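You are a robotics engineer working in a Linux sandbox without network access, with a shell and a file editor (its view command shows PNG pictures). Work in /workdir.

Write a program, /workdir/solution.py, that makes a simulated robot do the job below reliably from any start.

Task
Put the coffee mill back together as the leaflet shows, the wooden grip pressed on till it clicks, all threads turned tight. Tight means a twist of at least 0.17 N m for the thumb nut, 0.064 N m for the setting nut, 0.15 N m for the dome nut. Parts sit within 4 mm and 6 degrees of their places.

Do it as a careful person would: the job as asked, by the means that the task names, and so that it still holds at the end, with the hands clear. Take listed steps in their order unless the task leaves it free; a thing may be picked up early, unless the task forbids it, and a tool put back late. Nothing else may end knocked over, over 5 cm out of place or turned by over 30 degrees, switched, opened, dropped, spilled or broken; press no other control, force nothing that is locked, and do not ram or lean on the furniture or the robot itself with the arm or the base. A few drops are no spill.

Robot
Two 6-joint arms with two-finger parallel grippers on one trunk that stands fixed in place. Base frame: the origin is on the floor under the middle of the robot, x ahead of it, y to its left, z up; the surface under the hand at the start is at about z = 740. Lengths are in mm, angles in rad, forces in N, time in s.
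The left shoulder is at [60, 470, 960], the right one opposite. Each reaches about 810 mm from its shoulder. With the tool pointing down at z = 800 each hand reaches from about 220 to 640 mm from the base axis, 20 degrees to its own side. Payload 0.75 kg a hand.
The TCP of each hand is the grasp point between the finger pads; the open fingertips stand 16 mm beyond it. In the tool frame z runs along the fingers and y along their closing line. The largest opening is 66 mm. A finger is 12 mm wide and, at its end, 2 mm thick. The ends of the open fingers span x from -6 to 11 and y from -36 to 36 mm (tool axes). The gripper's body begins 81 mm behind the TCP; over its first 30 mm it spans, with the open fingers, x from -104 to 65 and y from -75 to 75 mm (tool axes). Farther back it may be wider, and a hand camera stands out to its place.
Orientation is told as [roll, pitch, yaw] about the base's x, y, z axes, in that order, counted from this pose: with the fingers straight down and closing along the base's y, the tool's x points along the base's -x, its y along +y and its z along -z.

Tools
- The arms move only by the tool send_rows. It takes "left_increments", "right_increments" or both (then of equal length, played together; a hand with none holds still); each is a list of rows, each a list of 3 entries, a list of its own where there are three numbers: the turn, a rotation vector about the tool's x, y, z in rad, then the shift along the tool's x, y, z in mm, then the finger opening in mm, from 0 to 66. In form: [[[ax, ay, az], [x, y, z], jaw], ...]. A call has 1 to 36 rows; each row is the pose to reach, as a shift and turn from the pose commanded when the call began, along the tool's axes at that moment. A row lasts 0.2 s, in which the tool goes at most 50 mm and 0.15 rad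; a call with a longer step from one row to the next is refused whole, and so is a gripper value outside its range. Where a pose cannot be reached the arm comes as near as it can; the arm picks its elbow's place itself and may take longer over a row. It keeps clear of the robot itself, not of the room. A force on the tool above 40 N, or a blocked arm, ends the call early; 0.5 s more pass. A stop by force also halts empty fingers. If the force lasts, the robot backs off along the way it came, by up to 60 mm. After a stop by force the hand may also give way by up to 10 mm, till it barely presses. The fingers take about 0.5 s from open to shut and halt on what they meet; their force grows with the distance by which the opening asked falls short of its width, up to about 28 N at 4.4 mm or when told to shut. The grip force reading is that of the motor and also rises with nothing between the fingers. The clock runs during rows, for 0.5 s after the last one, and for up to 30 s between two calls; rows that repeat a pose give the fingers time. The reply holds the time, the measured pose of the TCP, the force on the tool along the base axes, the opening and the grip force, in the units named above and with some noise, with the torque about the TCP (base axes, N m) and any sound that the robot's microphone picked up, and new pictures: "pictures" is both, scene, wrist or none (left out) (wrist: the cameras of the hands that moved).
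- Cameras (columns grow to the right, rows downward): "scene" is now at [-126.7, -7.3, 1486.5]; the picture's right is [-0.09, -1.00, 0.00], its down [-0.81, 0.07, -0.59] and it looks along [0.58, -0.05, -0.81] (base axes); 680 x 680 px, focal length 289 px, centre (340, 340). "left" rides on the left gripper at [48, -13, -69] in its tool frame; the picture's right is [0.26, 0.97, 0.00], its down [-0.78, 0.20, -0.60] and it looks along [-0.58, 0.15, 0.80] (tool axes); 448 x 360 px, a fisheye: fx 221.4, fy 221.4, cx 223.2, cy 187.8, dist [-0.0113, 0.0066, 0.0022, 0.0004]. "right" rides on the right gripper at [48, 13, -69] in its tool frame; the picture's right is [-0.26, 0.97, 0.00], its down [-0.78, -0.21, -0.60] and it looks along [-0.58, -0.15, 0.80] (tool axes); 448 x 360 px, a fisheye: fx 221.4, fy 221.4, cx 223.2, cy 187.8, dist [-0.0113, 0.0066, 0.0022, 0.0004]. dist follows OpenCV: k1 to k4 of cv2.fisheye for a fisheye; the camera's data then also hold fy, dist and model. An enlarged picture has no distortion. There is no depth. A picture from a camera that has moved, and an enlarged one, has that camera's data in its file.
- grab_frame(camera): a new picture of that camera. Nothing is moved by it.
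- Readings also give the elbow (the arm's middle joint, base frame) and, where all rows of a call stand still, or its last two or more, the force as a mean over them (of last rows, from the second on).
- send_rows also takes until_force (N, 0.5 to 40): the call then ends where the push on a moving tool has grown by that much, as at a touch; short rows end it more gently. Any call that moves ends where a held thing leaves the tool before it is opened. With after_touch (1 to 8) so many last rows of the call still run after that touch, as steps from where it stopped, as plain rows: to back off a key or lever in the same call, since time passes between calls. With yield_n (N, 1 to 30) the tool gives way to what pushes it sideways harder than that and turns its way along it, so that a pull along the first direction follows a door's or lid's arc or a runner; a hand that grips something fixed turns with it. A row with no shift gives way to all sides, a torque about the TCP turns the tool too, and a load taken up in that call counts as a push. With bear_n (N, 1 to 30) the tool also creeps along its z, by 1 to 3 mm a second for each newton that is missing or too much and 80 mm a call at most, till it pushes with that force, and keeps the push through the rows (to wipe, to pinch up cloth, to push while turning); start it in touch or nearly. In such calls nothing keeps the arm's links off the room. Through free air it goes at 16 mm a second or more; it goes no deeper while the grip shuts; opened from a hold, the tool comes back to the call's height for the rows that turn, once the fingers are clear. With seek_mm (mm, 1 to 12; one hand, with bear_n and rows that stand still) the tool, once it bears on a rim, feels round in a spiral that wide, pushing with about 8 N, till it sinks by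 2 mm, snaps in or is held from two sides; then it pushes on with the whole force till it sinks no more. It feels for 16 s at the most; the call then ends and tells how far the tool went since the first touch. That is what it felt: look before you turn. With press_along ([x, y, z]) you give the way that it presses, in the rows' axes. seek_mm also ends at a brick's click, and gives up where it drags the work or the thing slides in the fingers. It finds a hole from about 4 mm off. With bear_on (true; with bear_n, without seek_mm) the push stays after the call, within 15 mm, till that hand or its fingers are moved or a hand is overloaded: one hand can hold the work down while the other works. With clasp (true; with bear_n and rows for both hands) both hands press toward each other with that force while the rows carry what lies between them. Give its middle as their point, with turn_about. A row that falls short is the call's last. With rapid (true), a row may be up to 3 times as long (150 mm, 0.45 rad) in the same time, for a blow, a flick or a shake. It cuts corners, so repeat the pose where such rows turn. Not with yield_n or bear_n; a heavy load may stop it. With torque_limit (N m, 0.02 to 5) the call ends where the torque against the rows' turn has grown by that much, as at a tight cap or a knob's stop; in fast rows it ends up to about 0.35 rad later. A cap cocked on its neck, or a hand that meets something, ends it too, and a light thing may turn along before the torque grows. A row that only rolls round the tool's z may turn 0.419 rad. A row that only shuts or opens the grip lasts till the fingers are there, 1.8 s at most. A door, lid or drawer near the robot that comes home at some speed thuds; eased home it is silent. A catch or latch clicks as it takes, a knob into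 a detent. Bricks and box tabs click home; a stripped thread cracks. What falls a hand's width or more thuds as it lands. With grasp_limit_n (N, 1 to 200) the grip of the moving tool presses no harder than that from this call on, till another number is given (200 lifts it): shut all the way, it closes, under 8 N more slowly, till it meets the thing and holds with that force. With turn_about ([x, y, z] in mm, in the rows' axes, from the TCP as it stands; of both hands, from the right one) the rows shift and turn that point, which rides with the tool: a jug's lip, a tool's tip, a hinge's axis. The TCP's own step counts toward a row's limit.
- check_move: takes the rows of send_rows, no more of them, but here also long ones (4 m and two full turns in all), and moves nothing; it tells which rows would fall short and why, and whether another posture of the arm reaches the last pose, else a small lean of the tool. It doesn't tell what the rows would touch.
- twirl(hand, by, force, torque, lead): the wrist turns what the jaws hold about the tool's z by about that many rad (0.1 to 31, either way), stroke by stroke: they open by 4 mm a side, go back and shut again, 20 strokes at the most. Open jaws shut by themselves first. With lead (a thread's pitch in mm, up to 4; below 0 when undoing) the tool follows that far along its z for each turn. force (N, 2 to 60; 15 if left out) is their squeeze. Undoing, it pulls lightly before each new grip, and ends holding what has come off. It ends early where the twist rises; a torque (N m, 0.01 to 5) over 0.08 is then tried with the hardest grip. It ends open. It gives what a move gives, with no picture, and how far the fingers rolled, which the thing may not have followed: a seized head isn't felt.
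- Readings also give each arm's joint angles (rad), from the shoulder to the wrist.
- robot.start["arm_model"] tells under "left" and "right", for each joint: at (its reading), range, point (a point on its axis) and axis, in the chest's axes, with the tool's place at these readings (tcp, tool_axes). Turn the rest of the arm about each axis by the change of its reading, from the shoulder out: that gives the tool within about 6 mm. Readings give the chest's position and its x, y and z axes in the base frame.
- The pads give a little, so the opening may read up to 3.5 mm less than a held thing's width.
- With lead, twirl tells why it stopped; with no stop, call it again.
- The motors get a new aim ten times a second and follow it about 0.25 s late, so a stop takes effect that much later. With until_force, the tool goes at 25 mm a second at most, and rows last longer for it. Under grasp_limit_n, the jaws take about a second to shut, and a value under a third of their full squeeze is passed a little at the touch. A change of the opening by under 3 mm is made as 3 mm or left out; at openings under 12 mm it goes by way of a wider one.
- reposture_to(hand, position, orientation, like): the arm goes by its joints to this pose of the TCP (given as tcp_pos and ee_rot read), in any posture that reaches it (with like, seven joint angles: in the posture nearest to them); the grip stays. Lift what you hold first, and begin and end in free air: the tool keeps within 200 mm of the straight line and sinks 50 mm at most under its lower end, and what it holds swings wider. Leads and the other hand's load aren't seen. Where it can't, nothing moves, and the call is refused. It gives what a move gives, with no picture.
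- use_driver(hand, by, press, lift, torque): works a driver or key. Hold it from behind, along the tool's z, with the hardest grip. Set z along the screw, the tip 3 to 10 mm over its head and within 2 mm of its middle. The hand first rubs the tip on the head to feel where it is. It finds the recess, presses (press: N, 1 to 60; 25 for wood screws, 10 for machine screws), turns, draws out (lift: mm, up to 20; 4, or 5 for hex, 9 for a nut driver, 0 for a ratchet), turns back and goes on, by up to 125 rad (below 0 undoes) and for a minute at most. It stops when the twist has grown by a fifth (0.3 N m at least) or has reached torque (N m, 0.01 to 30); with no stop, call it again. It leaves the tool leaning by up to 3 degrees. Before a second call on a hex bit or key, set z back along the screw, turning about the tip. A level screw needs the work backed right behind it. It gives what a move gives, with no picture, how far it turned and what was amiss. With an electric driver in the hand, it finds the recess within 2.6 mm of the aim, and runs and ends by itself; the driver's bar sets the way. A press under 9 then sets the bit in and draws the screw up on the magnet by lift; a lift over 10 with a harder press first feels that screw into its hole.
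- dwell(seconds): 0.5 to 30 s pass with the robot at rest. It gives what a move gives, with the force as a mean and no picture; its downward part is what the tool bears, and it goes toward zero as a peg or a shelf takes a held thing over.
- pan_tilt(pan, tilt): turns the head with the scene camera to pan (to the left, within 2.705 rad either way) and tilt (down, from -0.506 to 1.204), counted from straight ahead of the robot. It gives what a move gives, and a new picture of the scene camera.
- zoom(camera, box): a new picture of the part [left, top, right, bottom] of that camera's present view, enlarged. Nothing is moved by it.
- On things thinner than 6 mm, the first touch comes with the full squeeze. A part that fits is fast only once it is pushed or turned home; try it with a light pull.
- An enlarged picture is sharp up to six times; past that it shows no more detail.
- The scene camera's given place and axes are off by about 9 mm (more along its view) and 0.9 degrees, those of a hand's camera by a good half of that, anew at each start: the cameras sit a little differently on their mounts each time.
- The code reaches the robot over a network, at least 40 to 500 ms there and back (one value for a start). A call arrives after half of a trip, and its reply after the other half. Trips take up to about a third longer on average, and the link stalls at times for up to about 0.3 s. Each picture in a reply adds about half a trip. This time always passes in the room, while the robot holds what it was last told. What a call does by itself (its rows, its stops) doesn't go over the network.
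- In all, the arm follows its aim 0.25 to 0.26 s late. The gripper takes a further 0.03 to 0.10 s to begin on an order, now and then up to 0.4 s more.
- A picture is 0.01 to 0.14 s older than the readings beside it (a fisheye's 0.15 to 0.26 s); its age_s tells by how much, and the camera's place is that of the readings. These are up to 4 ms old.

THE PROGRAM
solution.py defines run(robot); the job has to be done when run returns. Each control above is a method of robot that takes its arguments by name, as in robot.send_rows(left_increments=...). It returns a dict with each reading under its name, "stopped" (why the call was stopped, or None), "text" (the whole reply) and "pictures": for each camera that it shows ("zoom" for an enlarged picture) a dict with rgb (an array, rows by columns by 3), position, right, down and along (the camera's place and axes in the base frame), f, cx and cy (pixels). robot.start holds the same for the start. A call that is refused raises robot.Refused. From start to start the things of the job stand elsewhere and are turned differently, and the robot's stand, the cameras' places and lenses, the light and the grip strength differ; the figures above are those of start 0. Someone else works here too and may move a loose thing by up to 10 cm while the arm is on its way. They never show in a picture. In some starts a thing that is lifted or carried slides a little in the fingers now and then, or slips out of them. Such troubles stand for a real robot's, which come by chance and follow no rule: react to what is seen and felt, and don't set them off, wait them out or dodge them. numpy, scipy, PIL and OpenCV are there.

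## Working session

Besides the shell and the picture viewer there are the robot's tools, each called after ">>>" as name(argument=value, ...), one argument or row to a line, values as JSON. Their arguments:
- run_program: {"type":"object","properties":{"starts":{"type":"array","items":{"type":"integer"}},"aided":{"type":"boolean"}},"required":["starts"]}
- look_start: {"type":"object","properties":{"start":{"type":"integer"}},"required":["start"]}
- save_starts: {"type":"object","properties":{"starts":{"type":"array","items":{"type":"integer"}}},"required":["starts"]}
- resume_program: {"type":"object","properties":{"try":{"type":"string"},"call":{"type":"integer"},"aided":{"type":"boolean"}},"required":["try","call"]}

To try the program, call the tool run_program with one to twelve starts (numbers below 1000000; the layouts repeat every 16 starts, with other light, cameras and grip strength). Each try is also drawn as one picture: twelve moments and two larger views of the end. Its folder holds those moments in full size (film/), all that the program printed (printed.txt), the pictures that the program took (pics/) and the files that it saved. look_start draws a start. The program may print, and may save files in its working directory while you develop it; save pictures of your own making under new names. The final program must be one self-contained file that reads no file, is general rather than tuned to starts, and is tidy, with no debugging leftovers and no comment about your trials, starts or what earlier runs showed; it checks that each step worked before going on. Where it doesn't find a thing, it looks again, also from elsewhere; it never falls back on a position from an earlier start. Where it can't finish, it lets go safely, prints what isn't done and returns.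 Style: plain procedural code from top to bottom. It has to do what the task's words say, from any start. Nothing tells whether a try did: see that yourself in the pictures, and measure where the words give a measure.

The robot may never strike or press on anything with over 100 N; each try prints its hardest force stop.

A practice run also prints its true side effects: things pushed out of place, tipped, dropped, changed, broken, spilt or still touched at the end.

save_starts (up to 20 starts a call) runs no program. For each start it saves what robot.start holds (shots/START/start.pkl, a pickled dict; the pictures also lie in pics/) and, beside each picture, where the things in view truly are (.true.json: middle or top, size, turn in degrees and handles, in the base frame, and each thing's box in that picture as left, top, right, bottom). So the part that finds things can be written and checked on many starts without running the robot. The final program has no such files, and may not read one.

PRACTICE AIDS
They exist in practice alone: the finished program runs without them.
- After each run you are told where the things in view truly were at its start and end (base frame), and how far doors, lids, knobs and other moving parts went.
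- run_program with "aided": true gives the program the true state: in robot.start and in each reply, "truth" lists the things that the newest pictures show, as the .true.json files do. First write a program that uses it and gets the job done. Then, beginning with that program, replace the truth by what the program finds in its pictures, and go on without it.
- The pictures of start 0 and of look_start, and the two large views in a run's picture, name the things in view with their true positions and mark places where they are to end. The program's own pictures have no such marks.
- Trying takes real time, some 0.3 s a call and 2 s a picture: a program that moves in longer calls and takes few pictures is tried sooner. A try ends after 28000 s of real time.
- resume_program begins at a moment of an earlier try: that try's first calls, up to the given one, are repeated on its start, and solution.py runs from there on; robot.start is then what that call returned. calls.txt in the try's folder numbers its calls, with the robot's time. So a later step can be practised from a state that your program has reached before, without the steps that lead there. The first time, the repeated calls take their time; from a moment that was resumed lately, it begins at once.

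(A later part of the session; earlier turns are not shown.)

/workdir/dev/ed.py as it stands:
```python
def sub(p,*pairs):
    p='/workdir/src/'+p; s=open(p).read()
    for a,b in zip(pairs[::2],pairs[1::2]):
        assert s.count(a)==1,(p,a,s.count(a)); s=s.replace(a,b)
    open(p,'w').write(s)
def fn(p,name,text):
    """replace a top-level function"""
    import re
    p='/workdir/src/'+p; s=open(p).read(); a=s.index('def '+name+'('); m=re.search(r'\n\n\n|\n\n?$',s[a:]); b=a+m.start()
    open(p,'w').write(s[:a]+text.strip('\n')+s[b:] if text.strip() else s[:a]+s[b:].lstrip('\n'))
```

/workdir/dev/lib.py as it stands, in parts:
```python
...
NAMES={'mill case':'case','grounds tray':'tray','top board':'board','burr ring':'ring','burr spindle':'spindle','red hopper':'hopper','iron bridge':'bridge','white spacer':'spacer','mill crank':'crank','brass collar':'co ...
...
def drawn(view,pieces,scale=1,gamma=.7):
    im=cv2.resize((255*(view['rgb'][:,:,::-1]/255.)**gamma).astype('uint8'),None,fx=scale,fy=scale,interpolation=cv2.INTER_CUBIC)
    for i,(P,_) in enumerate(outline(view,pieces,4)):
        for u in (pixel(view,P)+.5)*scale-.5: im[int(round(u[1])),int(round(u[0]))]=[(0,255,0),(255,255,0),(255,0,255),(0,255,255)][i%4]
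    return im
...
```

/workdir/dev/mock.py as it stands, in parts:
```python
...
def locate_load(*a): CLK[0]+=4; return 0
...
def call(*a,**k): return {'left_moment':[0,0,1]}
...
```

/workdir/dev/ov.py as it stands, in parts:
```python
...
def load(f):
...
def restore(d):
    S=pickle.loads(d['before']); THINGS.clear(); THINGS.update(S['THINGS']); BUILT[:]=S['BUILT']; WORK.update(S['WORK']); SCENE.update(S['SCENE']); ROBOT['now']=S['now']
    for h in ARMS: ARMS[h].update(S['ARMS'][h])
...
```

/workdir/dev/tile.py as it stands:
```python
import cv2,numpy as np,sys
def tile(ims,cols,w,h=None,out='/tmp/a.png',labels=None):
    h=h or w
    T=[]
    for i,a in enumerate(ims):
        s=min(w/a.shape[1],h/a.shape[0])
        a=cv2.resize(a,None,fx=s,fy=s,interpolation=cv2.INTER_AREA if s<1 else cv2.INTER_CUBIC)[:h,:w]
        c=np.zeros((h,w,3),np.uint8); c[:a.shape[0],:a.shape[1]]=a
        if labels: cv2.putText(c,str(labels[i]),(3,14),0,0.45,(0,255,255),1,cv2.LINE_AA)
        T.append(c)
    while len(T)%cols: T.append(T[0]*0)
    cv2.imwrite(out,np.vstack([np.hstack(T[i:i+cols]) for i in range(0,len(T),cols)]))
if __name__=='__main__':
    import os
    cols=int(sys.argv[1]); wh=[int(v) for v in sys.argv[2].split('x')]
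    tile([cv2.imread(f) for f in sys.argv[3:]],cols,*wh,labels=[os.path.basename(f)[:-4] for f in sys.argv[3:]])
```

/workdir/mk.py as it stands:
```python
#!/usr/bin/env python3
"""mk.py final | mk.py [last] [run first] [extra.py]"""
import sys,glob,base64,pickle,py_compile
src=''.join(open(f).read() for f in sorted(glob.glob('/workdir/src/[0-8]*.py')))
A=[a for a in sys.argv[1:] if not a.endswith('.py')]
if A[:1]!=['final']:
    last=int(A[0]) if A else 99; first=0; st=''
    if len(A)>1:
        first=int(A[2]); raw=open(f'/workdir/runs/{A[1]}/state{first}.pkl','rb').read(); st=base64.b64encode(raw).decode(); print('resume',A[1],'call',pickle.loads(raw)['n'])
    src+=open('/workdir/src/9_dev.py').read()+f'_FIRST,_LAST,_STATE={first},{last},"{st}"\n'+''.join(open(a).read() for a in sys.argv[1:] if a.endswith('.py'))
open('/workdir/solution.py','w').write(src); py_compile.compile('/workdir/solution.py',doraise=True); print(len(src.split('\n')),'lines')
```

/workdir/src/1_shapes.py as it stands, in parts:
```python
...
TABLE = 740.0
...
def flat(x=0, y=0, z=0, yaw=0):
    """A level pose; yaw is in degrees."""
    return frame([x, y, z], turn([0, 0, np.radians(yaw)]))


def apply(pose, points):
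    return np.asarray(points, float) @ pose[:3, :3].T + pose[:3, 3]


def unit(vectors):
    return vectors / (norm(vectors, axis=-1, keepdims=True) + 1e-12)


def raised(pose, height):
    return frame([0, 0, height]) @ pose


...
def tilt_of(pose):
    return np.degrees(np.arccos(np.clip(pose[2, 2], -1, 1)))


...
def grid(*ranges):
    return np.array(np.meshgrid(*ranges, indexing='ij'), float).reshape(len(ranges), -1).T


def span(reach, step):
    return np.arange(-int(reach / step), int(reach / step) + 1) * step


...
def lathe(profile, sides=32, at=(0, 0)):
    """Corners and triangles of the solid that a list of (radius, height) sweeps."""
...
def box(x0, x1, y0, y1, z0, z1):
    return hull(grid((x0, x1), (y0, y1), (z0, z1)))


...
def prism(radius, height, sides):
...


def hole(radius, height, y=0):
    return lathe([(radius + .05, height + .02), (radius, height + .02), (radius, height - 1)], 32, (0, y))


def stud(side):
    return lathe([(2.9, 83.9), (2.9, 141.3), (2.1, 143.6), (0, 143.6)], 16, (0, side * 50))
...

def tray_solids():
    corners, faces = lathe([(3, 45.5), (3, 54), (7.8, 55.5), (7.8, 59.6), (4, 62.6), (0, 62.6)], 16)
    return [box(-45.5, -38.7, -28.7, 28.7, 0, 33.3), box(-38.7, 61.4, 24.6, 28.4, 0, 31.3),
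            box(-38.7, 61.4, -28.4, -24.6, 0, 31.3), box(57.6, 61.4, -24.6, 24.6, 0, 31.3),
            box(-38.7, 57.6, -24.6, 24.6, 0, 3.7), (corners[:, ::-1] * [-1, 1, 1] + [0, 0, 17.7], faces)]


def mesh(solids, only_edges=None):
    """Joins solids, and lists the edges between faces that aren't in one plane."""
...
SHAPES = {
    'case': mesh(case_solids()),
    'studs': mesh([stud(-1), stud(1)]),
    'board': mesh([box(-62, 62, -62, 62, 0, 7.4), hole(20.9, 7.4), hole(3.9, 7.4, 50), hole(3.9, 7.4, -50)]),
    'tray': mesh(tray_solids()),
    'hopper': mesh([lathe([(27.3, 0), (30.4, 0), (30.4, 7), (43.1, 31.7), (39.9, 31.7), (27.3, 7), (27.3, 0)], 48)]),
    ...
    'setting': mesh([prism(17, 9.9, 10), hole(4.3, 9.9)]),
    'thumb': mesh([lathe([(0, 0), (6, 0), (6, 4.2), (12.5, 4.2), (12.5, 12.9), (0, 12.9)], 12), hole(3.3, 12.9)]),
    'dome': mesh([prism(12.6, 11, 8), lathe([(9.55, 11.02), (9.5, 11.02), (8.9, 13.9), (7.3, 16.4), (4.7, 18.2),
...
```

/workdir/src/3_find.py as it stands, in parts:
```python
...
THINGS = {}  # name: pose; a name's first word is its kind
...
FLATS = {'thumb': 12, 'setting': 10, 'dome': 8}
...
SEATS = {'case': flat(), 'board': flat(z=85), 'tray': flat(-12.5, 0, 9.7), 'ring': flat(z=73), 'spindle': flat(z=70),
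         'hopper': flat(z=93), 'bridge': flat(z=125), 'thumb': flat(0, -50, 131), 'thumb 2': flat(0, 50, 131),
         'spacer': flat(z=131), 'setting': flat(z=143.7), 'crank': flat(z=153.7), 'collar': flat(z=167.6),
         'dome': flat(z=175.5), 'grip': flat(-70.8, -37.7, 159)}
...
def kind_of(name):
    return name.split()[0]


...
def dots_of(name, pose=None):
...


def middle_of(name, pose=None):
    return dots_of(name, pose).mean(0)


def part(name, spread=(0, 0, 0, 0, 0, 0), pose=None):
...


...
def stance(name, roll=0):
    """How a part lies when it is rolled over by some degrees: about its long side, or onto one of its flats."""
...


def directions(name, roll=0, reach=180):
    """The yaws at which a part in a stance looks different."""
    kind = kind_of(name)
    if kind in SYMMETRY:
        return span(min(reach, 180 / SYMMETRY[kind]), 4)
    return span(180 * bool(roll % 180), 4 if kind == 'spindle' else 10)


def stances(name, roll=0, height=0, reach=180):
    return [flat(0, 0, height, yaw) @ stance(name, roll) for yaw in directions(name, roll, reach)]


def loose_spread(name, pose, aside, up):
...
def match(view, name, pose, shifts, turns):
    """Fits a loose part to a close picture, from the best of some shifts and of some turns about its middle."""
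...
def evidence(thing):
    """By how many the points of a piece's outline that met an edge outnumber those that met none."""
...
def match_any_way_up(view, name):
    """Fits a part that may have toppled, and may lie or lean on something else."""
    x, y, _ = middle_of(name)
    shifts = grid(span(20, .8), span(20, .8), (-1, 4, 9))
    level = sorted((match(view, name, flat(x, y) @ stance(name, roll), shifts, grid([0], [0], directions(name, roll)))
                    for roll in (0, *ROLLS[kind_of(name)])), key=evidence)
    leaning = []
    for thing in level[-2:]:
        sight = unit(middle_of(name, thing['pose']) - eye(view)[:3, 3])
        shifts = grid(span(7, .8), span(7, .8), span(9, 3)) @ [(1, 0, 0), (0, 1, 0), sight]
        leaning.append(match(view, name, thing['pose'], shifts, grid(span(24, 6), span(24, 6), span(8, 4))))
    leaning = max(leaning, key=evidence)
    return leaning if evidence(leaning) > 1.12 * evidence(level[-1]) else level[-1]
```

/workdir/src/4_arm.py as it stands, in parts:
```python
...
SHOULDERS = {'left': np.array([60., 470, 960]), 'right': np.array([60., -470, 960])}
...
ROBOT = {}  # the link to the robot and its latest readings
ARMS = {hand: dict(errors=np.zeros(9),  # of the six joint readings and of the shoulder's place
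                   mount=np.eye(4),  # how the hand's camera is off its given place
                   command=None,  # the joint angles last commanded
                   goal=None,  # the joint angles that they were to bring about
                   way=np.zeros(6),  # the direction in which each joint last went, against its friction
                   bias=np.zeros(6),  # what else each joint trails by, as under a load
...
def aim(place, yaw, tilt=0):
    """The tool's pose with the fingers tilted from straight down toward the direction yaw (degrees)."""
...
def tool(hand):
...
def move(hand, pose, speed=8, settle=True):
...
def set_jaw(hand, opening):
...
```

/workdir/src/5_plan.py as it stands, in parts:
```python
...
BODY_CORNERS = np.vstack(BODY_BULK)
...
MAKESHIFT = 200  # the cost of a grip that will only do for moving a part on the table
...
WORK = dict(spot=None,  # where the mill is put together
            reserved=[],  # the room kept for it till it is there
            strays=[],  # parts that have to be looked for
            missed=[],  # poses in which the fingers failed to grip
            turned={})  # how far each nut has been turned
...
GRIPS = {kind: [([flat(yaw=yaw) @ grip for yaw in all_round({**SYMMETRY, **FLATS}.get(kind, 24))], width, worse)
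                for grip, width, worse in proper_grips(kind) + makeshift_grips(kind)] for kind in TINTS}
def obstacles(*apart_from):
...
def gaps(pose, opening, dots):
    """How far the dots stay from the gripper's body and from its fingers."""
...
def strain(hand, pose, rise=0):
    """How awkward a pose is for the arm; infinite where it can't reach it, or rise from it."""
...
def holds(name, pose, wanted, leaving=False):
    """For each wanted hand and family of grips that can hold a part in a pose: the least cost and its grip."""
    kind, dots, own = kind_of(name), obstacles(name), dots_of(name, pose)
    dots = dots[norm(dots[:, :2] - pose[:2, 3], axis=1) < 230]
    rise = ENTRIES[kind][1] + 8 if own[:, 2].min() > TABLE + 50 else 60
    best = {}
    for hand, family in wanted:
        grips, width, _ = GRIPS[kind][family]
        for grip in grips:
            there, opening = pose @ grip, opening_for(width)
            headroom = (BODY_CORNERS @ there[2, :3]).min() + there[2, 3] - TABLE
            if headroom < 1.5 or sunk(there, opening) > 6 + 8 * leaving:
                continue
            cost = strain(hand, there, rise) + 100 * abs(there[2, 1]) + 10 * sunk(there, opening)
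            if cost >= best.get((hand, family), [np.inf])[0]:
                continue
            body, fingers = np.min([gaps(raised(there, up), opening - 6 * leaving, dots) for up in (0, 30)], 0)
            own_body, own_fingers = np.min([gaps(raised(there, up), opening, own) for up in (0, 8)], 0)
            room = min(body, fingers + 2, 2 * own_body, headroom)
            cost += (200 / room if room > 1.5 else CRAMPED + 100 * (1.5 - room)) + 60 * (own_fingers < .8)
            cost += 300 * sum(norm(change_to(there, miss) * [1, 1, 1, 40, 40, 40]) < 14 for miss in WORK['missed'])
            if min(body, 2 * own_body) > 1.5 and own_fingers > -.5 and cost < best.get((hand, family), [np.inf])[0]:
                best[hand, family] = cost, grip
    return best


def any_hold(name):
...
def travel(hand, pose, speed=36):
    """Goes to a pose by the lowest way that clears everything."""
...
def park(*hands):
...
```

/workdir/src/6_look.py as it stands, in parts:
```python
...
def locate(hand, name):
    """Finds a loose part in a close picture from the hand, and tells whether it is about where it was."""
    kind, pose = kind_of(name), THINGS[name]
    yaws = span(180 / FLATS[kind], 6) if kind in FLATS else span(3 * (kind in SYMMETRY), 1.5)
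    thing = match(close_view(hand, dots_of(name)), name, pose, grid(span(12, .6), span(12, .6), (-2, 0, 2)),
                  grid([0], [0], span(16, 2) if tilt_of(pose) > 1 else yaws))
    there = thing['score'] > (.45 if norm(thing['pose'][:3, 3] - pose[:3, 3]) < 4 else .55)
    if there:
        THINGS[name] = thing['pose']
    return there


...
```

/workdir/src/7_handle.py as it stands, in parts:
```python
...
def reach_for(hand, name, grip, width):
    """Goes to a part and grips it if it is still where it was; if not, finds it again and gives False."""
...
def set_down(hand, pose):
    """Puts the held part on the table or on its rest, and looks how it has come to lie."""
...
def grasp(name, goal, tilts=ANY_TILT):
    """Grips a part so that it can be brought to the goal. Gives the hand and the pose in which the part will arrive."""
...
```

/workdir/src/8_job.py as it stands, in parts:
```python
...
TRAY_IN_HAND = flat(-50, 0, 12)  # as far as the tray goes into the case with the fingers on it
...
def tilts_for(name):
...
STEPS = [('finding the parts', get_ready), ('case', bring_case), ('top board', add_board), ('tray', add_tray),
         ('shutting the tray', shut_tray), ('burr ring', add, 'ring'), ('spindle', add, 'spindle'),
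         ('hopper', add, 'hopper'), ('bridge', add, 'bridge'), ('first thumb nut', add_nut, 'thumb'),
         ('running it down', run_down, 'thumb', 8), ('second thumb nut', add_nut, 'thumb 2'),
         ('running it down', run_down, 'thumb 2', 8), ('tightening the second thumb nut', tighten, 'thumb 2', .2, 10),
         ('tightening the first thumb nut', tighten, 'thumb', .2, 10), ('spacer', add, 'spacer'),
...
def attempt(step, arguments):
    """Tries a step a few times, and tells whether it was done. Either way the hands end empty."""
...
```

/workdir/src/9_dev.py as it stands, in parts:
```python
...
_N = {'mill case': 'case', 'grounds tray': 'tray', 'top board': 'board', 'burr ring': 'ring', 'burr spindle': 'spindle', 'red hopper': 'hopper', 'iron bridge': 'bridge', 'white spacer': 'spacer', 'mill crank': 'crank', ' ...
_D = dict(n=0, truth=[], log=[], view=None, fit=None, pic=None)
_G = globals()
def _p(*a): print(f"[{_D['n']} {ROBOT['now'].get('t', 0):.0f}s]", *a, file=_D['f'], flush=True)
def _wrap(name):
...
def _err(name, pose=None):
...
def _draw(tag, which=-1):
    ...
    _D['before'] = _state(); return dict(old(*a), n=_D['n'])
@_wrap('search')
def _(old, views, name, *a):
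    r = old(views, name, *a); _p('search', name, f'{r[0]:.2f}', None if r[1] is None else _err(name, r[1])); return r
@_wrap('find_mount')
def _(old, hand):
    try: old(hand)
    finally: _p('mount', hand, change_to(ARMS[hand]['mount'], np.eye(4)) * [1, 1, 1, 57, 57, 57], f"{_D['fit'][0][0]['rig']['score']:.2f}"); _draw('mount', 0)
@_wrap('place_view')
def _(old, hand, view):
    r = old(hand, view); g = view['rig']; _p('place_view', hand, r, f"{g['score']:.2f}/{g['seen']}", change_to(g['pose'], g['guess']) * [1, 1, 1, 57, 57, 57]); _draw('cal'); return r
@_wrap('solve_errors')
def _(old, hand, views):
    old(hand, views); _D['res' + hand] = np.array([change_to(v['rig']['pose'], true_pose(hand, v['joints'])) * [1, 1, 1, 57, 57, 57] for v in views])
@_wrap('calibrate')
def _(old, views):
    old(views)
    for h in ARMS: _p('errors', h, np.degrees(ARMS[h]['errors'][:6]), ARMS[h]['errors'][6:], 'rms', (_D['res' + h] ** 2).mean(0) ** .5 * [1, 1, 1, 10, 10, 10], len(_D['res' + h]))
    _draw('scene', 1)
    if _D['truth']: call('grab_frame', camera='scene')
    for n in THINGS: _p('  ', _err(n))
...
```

```bash
cd /workdir && cat > /tmp/e.py <<'E'
exec(open('/workdir/dev/ed.py').read())
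sub('5_plan.py',"""            cost += (200 / room if""","""            if min(body, 2 * own_body) < 1.5 or own_fingers < -.5 or leaving and room < 1.5:
                continue
            cost += (200 / room if""",
"""            if min(body, 2 * own_body) > 1.5 and own_fingers > -.5 and cost < best""","            if cost < best")
sub('9_dev.py',"""@_wrap('search')
def _(old, views, name, *a):
    r = old(views, name, *a); _p('search', name, f'{r[0]:.2f}', None if r[1] is None else _err(name, r[1])); return r
""","""@_wrap('search')
def _(old, views, name, *a, **k):
    r = old(views, name, *a, **k)
    if not k: _p('search', name, f'{r[0]:.2f}', None if r[1] is None else _err(name, r[1]))
    return r
@_wrap('search_any_way_up')
def _(old, views, name, *a, **k):
    r = old(views, name, *a, **k); _p('SEARCH', len(views), len(a), f'{r[0]:.2f}', name if r[1] is None else _err(name, r[1]))
    if a:
        for i, v in enumerate(views): _D['fit'] = [v], [part(name, (1, 1, 1, 1, 1, 1), r[1])]; _draw(f'sea{i}_' + name)
    return r
@_wrap('match')
def _(old, *a):
    r = old(*a); _D.setdefault('M', []).append(r); return r
@_wrap('match_any_way_up')
def _(old, view, name):
    _D['M'] = []; t = old(view, name); _D['fit'] = [view], [t]
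    _p('EXAMINE', f"{t['score']:.2f}/{t['seen']}", _err(name, t['pose']), '|', ' '.join(f"{tilt_of(m['pose']):.0f}:{evidence(m):.0f}" for m in _D['M'])); _draw('exa_' + name); return t
""")
E
python3 /tmp/e.py; cat > dev/x_drop.py <<'E'

def _truth(name, near):
    T = [t for t in _D['truth'] if _N.get(t['name']) == kind_of(name)]
    if kind_of(name) == 'thumb': T = [t for t in T if norm(THINGS['thumb' if name != 'thumb' else 'thumb 2'][:2, 3] - t['centre'][:2]) > 15]
    return T[0] if T else None
def _main(robot):
    rng = np.random.default_rng(int(abs(robot.start['left_tcp_pos'][0]) * 10))
    for _, f in STEPS[:2]: attempt(f, [])
    out = []; names = _G.get('_NAMES') or list(SEATS)[1:]
    for name in sorted(rng.choice(names, _G.get('_COUNT', 10), replace=False).tolist(), key=names.index):
        try:
            _p('######## ', name); _D['mis'] = 0; kind = kind_of(name)
            goal = THINGS['case'] @ (TRAY_IN_HAND if name == 'tray' else raised(SEATS[name], 5))
            for _ in range(4):
                H = holds(name, THINGS[name], [k for k in any_hold(name) if GRIPS[kind][k[1]][2] < MAKESHIFT])
                k = min(H, key=lambda k: H[k][0] + rng.uniform(0, 40)); hand = k[0]
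                if reach_for(hand, name, H[k][1], GRIPS[kind][k[1]][1]): break
            move(hand, raised(tool(hand), 50), 14)
            most = {'board': 20, 'tray': 70, 'bridge': 60, 'spindle': 40}.get(kind, 180); C = []; dots = obstacles(name)[::3]
            for _ in range(400):
                at = THINGS[name][:2, 3] + rng.uniform(-30, 30, 2) + unit(np.array([300, 0]) - THINGS[name][:2, 3]) * 35; d = at - SHOULDERS[hand][:2]
                T = aim([*at, rng.uniform(840, 890)], np.degrees(np.arctan2(d[1], d[0])) + rng.uniform(-40, 40), rng.uniform(0, 90)) @ flat(yaw=rng.uniform(-150, 150))
                P = T @ inv(ARMS[hand]['grip'])
                if strain(hand, T) < 60 and tilt_of(P) < most and min(gaps(T, 66, dots)) > 20 and dots_of(name, P)[:, 2].min() > 790 and apply(T, BODY_CORNERS)[:, 2].min() > 760: C.append((tilt_of(P) + rng.uniform(0, 200), T))
            if C: travel(hand, max(C[:12], key=lambda c: c[0])[1])
            ARMS[hand]['held'] = None; set_jaw(hand, 66)
            THINGS[name] = flat(*tool(hand)[:2, 3], TABLE); park(hand); call('grab_frame', camera='scene'); t = _truth(name, None); t0 = ROBOT['now']['t']
            _p('DROP', name, THINGS[name][:3, 3], t); WORK['strays'][:] = [name]; said = f"{name[:3]} {t and t.get('tilt')}"
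            def fetch():
                hand, _ = grasp(name, goal, tilts_for(name)); move(hand, raised(tool(hand), 40), 10); r = locate_load(hand); t = _truth(name, None)
                _D['end'] = f"{t and t.get('tilt')}/{r:.0f} {ROBOT['now']['t'] - t0:.0f}s"; _p('RESULT', said, _D['end']); set_down(hand, ARMS[hand]['origin'])
            _D['end'] = 'FAIL'
            try: succeeds(recover) and attempt(fetch, [])
            except RuntimeError: _D['mis'] = 0; WORK['strays'].clear(); succeeds(recover)
            out.append(said + '>' + _D['end']); WORK['strays'].clear()
        except Exception as e:
            out.append(f'{name}: {e!r}'); _p(_tb.format_exc()); _D['mis'] = 0; WORK['strays'].clear(); succeeds(recover)
    print('; '.join(out))
def succeeds(action, *a):
    try: action(*a)
    except Mishap: return False
    return True
E
./mk.py dev/x_drop.py; cd dev; cat > t_ex.py <<'E'
from ov import *
for run,pat in (('050_start22','0508_loc'),('050_start22','0484_loc'),('050_start34','1399_loc'),('050_start24','loc_'),):
  for f in sorted(glob.glob(f'/workdir/runs/{run}/v*{pat}*.pkl')):
    v,P,d=load(f); restore(d); name=f.split('_loc_')[1][:-4].replace('2',' 2'); t=time.time(); M=[]; _m=match
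    import ov; ov.match=lambda *a:(M.append(_m(*a)),M[-1])[1]
    r=match_any_way_up(v,name); ov.match=_m
    print(name,f"{r['score']:.2f} t{tilt_of(r['pose']):.0f}",middle_of(name,r['pose'])-middle_of(name,P[0]['pose']),' '.join(f"{tilt_of(m['pose']):.0f}:{evidence(m):.0f}" for m in M),f'{time.time()-t:.1f}s')
E
python3 t_ex.py
```

```text
2213 lines
thumb 0.85 t0 [ 0.    0.   -0.01] 0:136 92:-53 179:103 179:97 0:134 2.2s
thumb 0.96 t0 [-0.01 -0.    0.02] 0:185 91:-52 179:86 179:94 0:176 2.1s
thumb 2 0.83 t0 [-0.05 -0.   -0.  ] 0:126 88:-110 179:77 179:75 0:122 2.3s
case 0.71 t0 [ 0.    0.02 -0.03] 0:-41 0:178 1.6s
case 0.67 t0 [ 0.01 -0.01  0.06] 0:107 0:128 1.7s
board 0.76 t1 [ 0.18  0.13 -0.14] 0:46 1:71 1.3s
tray 0.87 t179 [0.67 0.55 6.43] 0:373 91:-78 91:0 179:391 0:372 179:397 4.8s
tray 0.89 t179 [0.17 0.83 6.5 ] 0:418 91:-43 90:31 179:437 0:420 179:435 5.1s
tray 0.91 t179 [0.32 0.83 6.6 ] 0:292 89:10 90:70 179:341 0:291 179:342 4.9s
ring 0.94 t0 [-0.  0. -0.] 0:321 74:-180 175:-222 72:-260 0:317 2.7s
spindle 0.83 t0 [ 0.02 -0.   -0.03] 0:78 98:-62 75:-54 0:77 2.8s
hopper 0.94 t0 [ 0. -0. -0.] 0:361 69:-64 179:-110 61:-58 0:358 2.8s
bridge 0.97 t0 [-0. -0. -0.] 0:161 90:12 92:53 0:161 2.9s
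thumb 0.97 t0 [-0.    0.    0.01] 0:34 91:-54 179:-94 90:-52 0:195 2.3s
thumb 2 0.97 t0 [ 0.   -0.   -0.01] 0:196 93:-65 180:88 180:86 0:196 2.8s
spacer 0.96 t0 [-0.02  0.01  0.05] 0:146 91:-12 89:-10 0:146 2.8s
setting 0.97 t0 [-0.    0.    0.01] 0:222 91:-97 87:-60 0:222 2.8s
crank 0.82 t0 [ 0.    0.   -0.02] 0:155 90:-48 91:-81 176:127 176:90 0:148 5.6s
collar 0.94 t0 [ 0.    0.   -0.01] 0:146 89:-59 86:-34 0:146 2.6s
dome 0.89 t0 [ 0.  0. -0.] 0:207 90:-69 139:8 178:103 0:207 2.9s
grip 0.91 t0 [ 0.  0. -0.] 0:110 75:-87 176:-108 43:28 0:102 2.6s
```

```bash
cd /workdir && cat > /tmp/e.py <<'E'
exec(open('/workdir/dev/ed.py').read())
fn('1_shapes.py','hole','''
def hole(radius, height, y=0):
    """The two rims of a hole through a solid."""
    return lathe([(radius + .05, height + .02), (radius, height + .02), (radius, -.02), (radius + .05, -.02)], 32, (0, y))
''')
fn('1_shapes.py','tray_solids','''
def tray_solids():
    knob, knob_faces = lathe([(3, 45.5), (3, 54), (7.8, 55.5), (7.8, 59.6), (4, 62.6), (0, 62.6)], 16)
    rings = [(0, 0, 0), (51.4, 28.4, 0), (51.4, 28.4, 31.3), (47.6, 24.6, 31.3), (47.6, 24.6, 3.7), (0, 0, 3.7)]
    trough = [(10 + a * x, b * y, z) for x, y, z in rings for a, b in ((1, 1), (-1, 1), (-1, -1), (1, -1))]
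    return [box(-45.5, -38.7, -28.7, 28.7, 0, 33.3), (np.array(trough), lathe([ring[1:] for ring in rings], 4)[1]),
            (knob[:, ::-1] * [-1, 1, 1] + [0, 0, 17.7], knob_faces)]
''')
sub('1_shapes.py',"mesh([lathe([(0, 0), (6, 0), (6, 4.2), (12.5, 4.2), (12.5, 12.9), (0, 12.9)], 12), hole(3.3, 12.9)])",
"mesh([lathe([(0, 4.2), (12.5, 4.2), (12.5, 12.9), (0, 12.9)], 12), prism(6.6, 4.2, 32), hole(3.3, 12.9)])")
sub('3_find.py',"""    return span(180 * bool(roll % 180), 4 if kind == 'spindle' else 10)
""","""    if roll % 180:
        return span(180, 4 if kind == 'spindle' else 10)
    return span(min(reach, 180 / FLATS.get(kind, np.inf)), 6)
""",
"""    shifts = grid(span(20, .8), span(20, .8), (-1, 4, 9))""","""    shifts = grid(span(20, .8), span(20, .8), (-3, 0, 3, 7, 10))""",
"""def stances(name, roll=0, height=0, reach=180):
    return [flat(0, 0, height, yaw) @ stance(name, roll) for yaw in directions(name, roll, reach)]""",
"""def stances(name, roll=0, height=0, reach=180):
    \"\"\"A stance in all directions that look different from afar.\"\"\"
    yaws = directions(name, roll, reach * (kind_of(name) not in FLATS))
    return [flat(0, 0, height, yaw) @ stance(name, roll) for yaw in yaws]""")
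sub('6_look.py',"yaws = span(180 / FLATS[kind], 6) if kind in FLATS else","yaws = directions(name) if kind in FLATS else")
E
python3 /tmp/e.py; cd dev; cat > t_ex.py <<'E'
from ov import *
import ov
ims=[]; L=[]
for a in sys.argv[1:]:
  run,pat=a.split(':')
  for f in sorted(glob.glob(f'/workdir/runs/{run}/v*{pat}*.pkl')):
    v,P,d=load(f); restore(d); name=f[:-4].split('_')[-1].replace('2',' 2'); t=time.time(); M=[]; _m=match
    ov.match=lambda *a:(M.append(_m(*a)),M[-1])[1]
    r=match_any_way_up(v,name); ov.match=_m
    T=[t for t in d['truth'] if NAMES.get(t['name'])==kind_of(name)]; T=T and min(T,key=lambda t:norm(middle_of(name)-t['centre']))['tilt']
    L.append(f.split('start')[1][:-4]); print(L[-1],f"{r['score']:.2f} t{tilt_of(r['pose']):.0f}/{T} z{dots_of(name,r['pose'])[:,2].min()-740:.0f}",' '.join(f"{tilt_of(m['pose']):.0f}:{evidence(m):.0f}" for m in M),f'{time.time()-t:.0f}s'); ims.append(drawn(v,[r]))
n=len(ims); tile(ims[:12],min(n,3) if n<7 else 4,448 if n<7 else 380,labels=L)
E
python3 t_ex.py 050_start22:0508_loc 050_start34:1399_loc 050_start24:loc_tray 050_start24:loc_crank
```

```text
22/v0508_loc_thumb 0.83 t0/180 z-3 0:130 89:-66 180:114 180:112 0:130 3s
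34/v1399_loc_thumb2 0.85 t0/180 z-2 0:132 89:-80 179:105 179:109 0:130 3s
24/v0156_loc_tray 0.90 t0/0 z0 0:413 89:-44 90:-64 179:168 179:168 0:412 7s
24/v0183_loc_tray 0.92 t0/0 z0 0:458 89:1 88:-40 179:172 179:172 0:461 7s
24/v0186_loc_tray 0.89 t0/0 z2 0:298 87:-9 90:1 179:106 179:109 0:296 6s
24/v1164_loc_crank 0.82 t0/0 z10 0:154 89:-45 89:-81 177:114 176:92 0:146 6s
```

View /tmp/a.png

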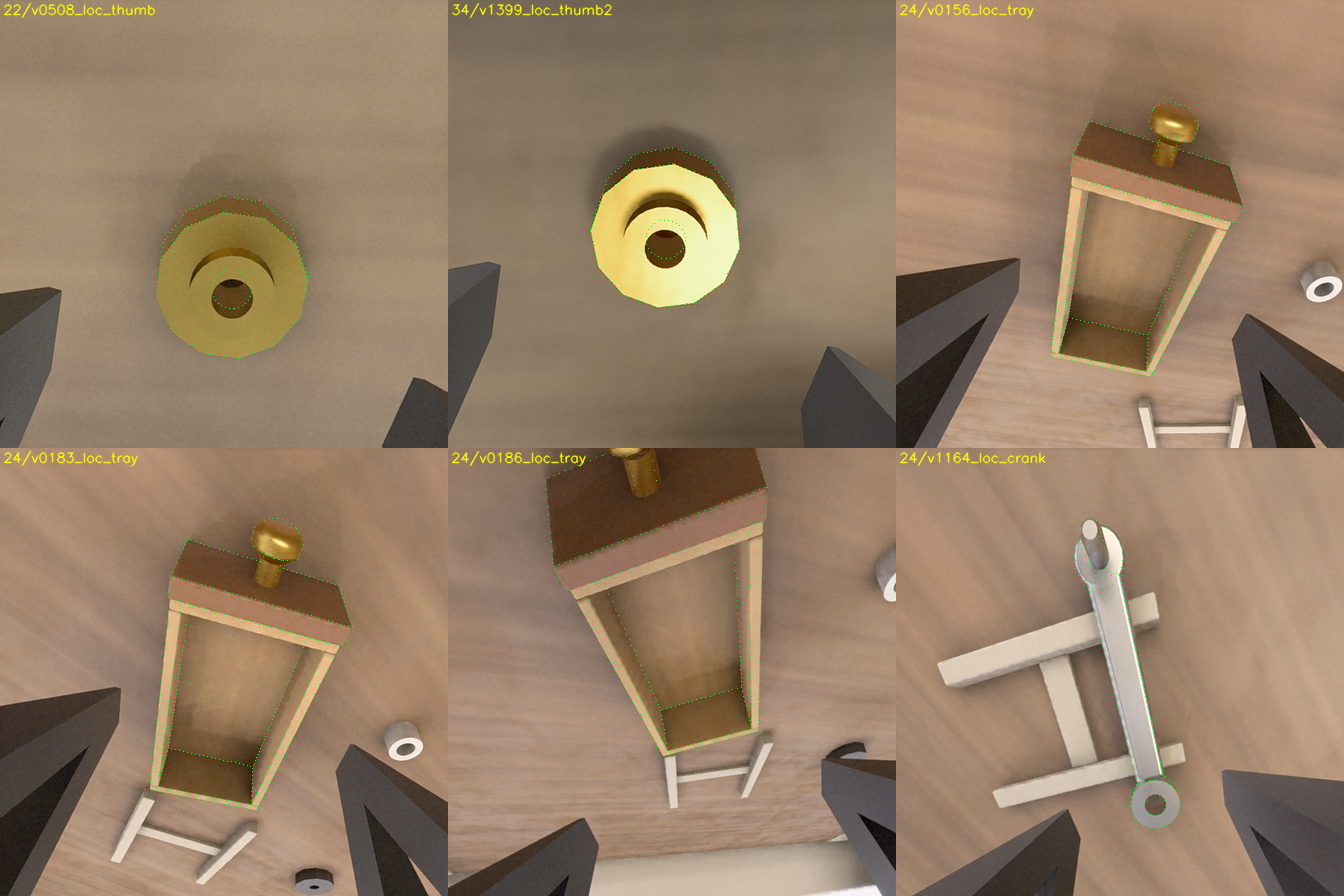

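```bash
cd /workdir/dev; python3 - <<'E'
from ov import *
D=[load(glob.glob(f'/workdir/runs/{r}*.pkl')[0]) for r in ('050_start22/v0508_loc','050_start34/v1399_loc')]
ims=[]
for h in (3.7,4.2,4.8):
  o=[]
  for r in (6.3,6.6,6.9,7.2):
    SHAPES['thumb']=mesh([lathe([(0, h), (12.5, h), (12.5, 12.9), (0, 12.9)], 12), prism(r, h, 32), hole(3.3, 12.9)])
    for (v,P,d),name in zip(D,('thumb','thumb 2')):
        restore(d); t=match(v,name,flat(*middle_of(name)[:2])@stance(name,180),grid(span(8,.5),span(8,.5),(-2,0,2)),grid([0],[0],span(15,6))); o.append(f'{r}:{evidence(t):.0f}/{t["seen"]}')
        if h==4.2 and r==6.9: ims.append(drawn(v,[t],2)[250:800,180:730])
  print(h,*o)
tile(ims,2,400)
E
```

```text
3.7 6.3:120/283 6.3:107/278 6.6:118/287 6.6:105/280 6.9:204/291 6.9:195/287 7.2:197/293 7.2:192/286
4.2 6.3:118/283 6.3:106/279 6.6:114/287 6.6:109/284 6.9:221/292 6.9:208/287 7.2:145/294 7.2:141/292
4.8 6.3:73/283 6.3:65/279 6.6:89/290 6.6:50/282 6.9:157/293 6.9:147/285 7.2:86/296 7.2:87/289
```

View /tmp/a.png

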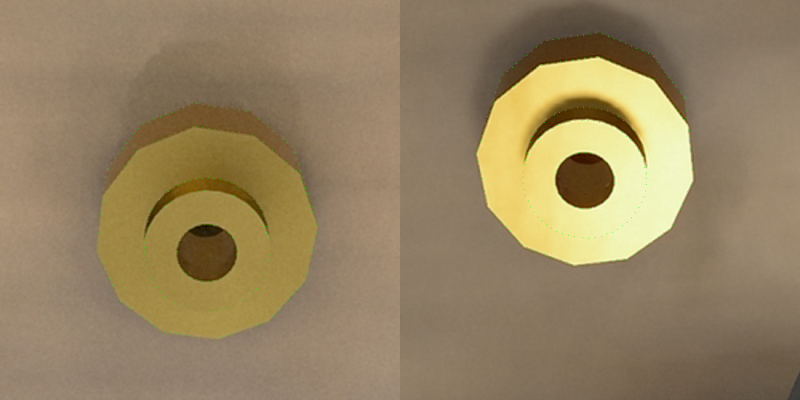

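```bash
cd /workdir && python3 - <<'E'
exec(open('/workdir/dev/ed.py').read())
sub('1_shapes.py',"lathe([(0, 4.2), (12.5, 4.2), (12.5, 12.9), (0, 12.9)], 12), prism(6.6, 4.2, 32)","lathe([(0, 4), (12.5, 4), (12.5, 12.9), (0, 12.9)], 12), prism(7, 4, 32)")
E
cd dev; python3 t_ex.py 050_start22:0508_loc 050_start34:1399_loc 050_start24:loc_thumb; cd ..; ./mk.py dev/x_drop.py; ls dev | tr '\n' ' '
```

```text
22/v0508_loc_thumb 0.89 t180/180 z1 0:135 89:-70 180:230 0:135 180:231 3s
34/v1399_loc_thumb2 0.87 t179/180 z2 0:119 88:-79 179:215 0:119 179:215 3s
24/v0492_loc_thumb 0.97 t0/0 z0 0:198 90:-67 180:70 180:72 0:198 3s
24/v0651_loc_thumb2 0.97 t0/0 z1 0:197 90:-80 180:49 180:49 0:197 3s
2219 lines
ba.py base0.py cal.pkl calls.py cnt.py dims.json ed.py err.py err2.py fine.py fine2.py fine3.py fine4.py fit1.py fit2.py fit3.py fit3b.py fit3c.py fit4.py fit5.py fr.py handfit.py kin.py lagfit.py lagfit2.py lagshow.py lay.py layouts.pkl lib.py mock.py mock2.py models.py mounts.pkl nuts.py ov.py picks.py plantest.py plantest2.py plot.py pn.py sh.py slips.py t1.py t10.py t2.py t3.py t4.py t5.py t6.py t7.py t8.py t9.py t_ex.py tile.py turns.py vis0.py world.pkl x_drop.py x_tight.py 
```

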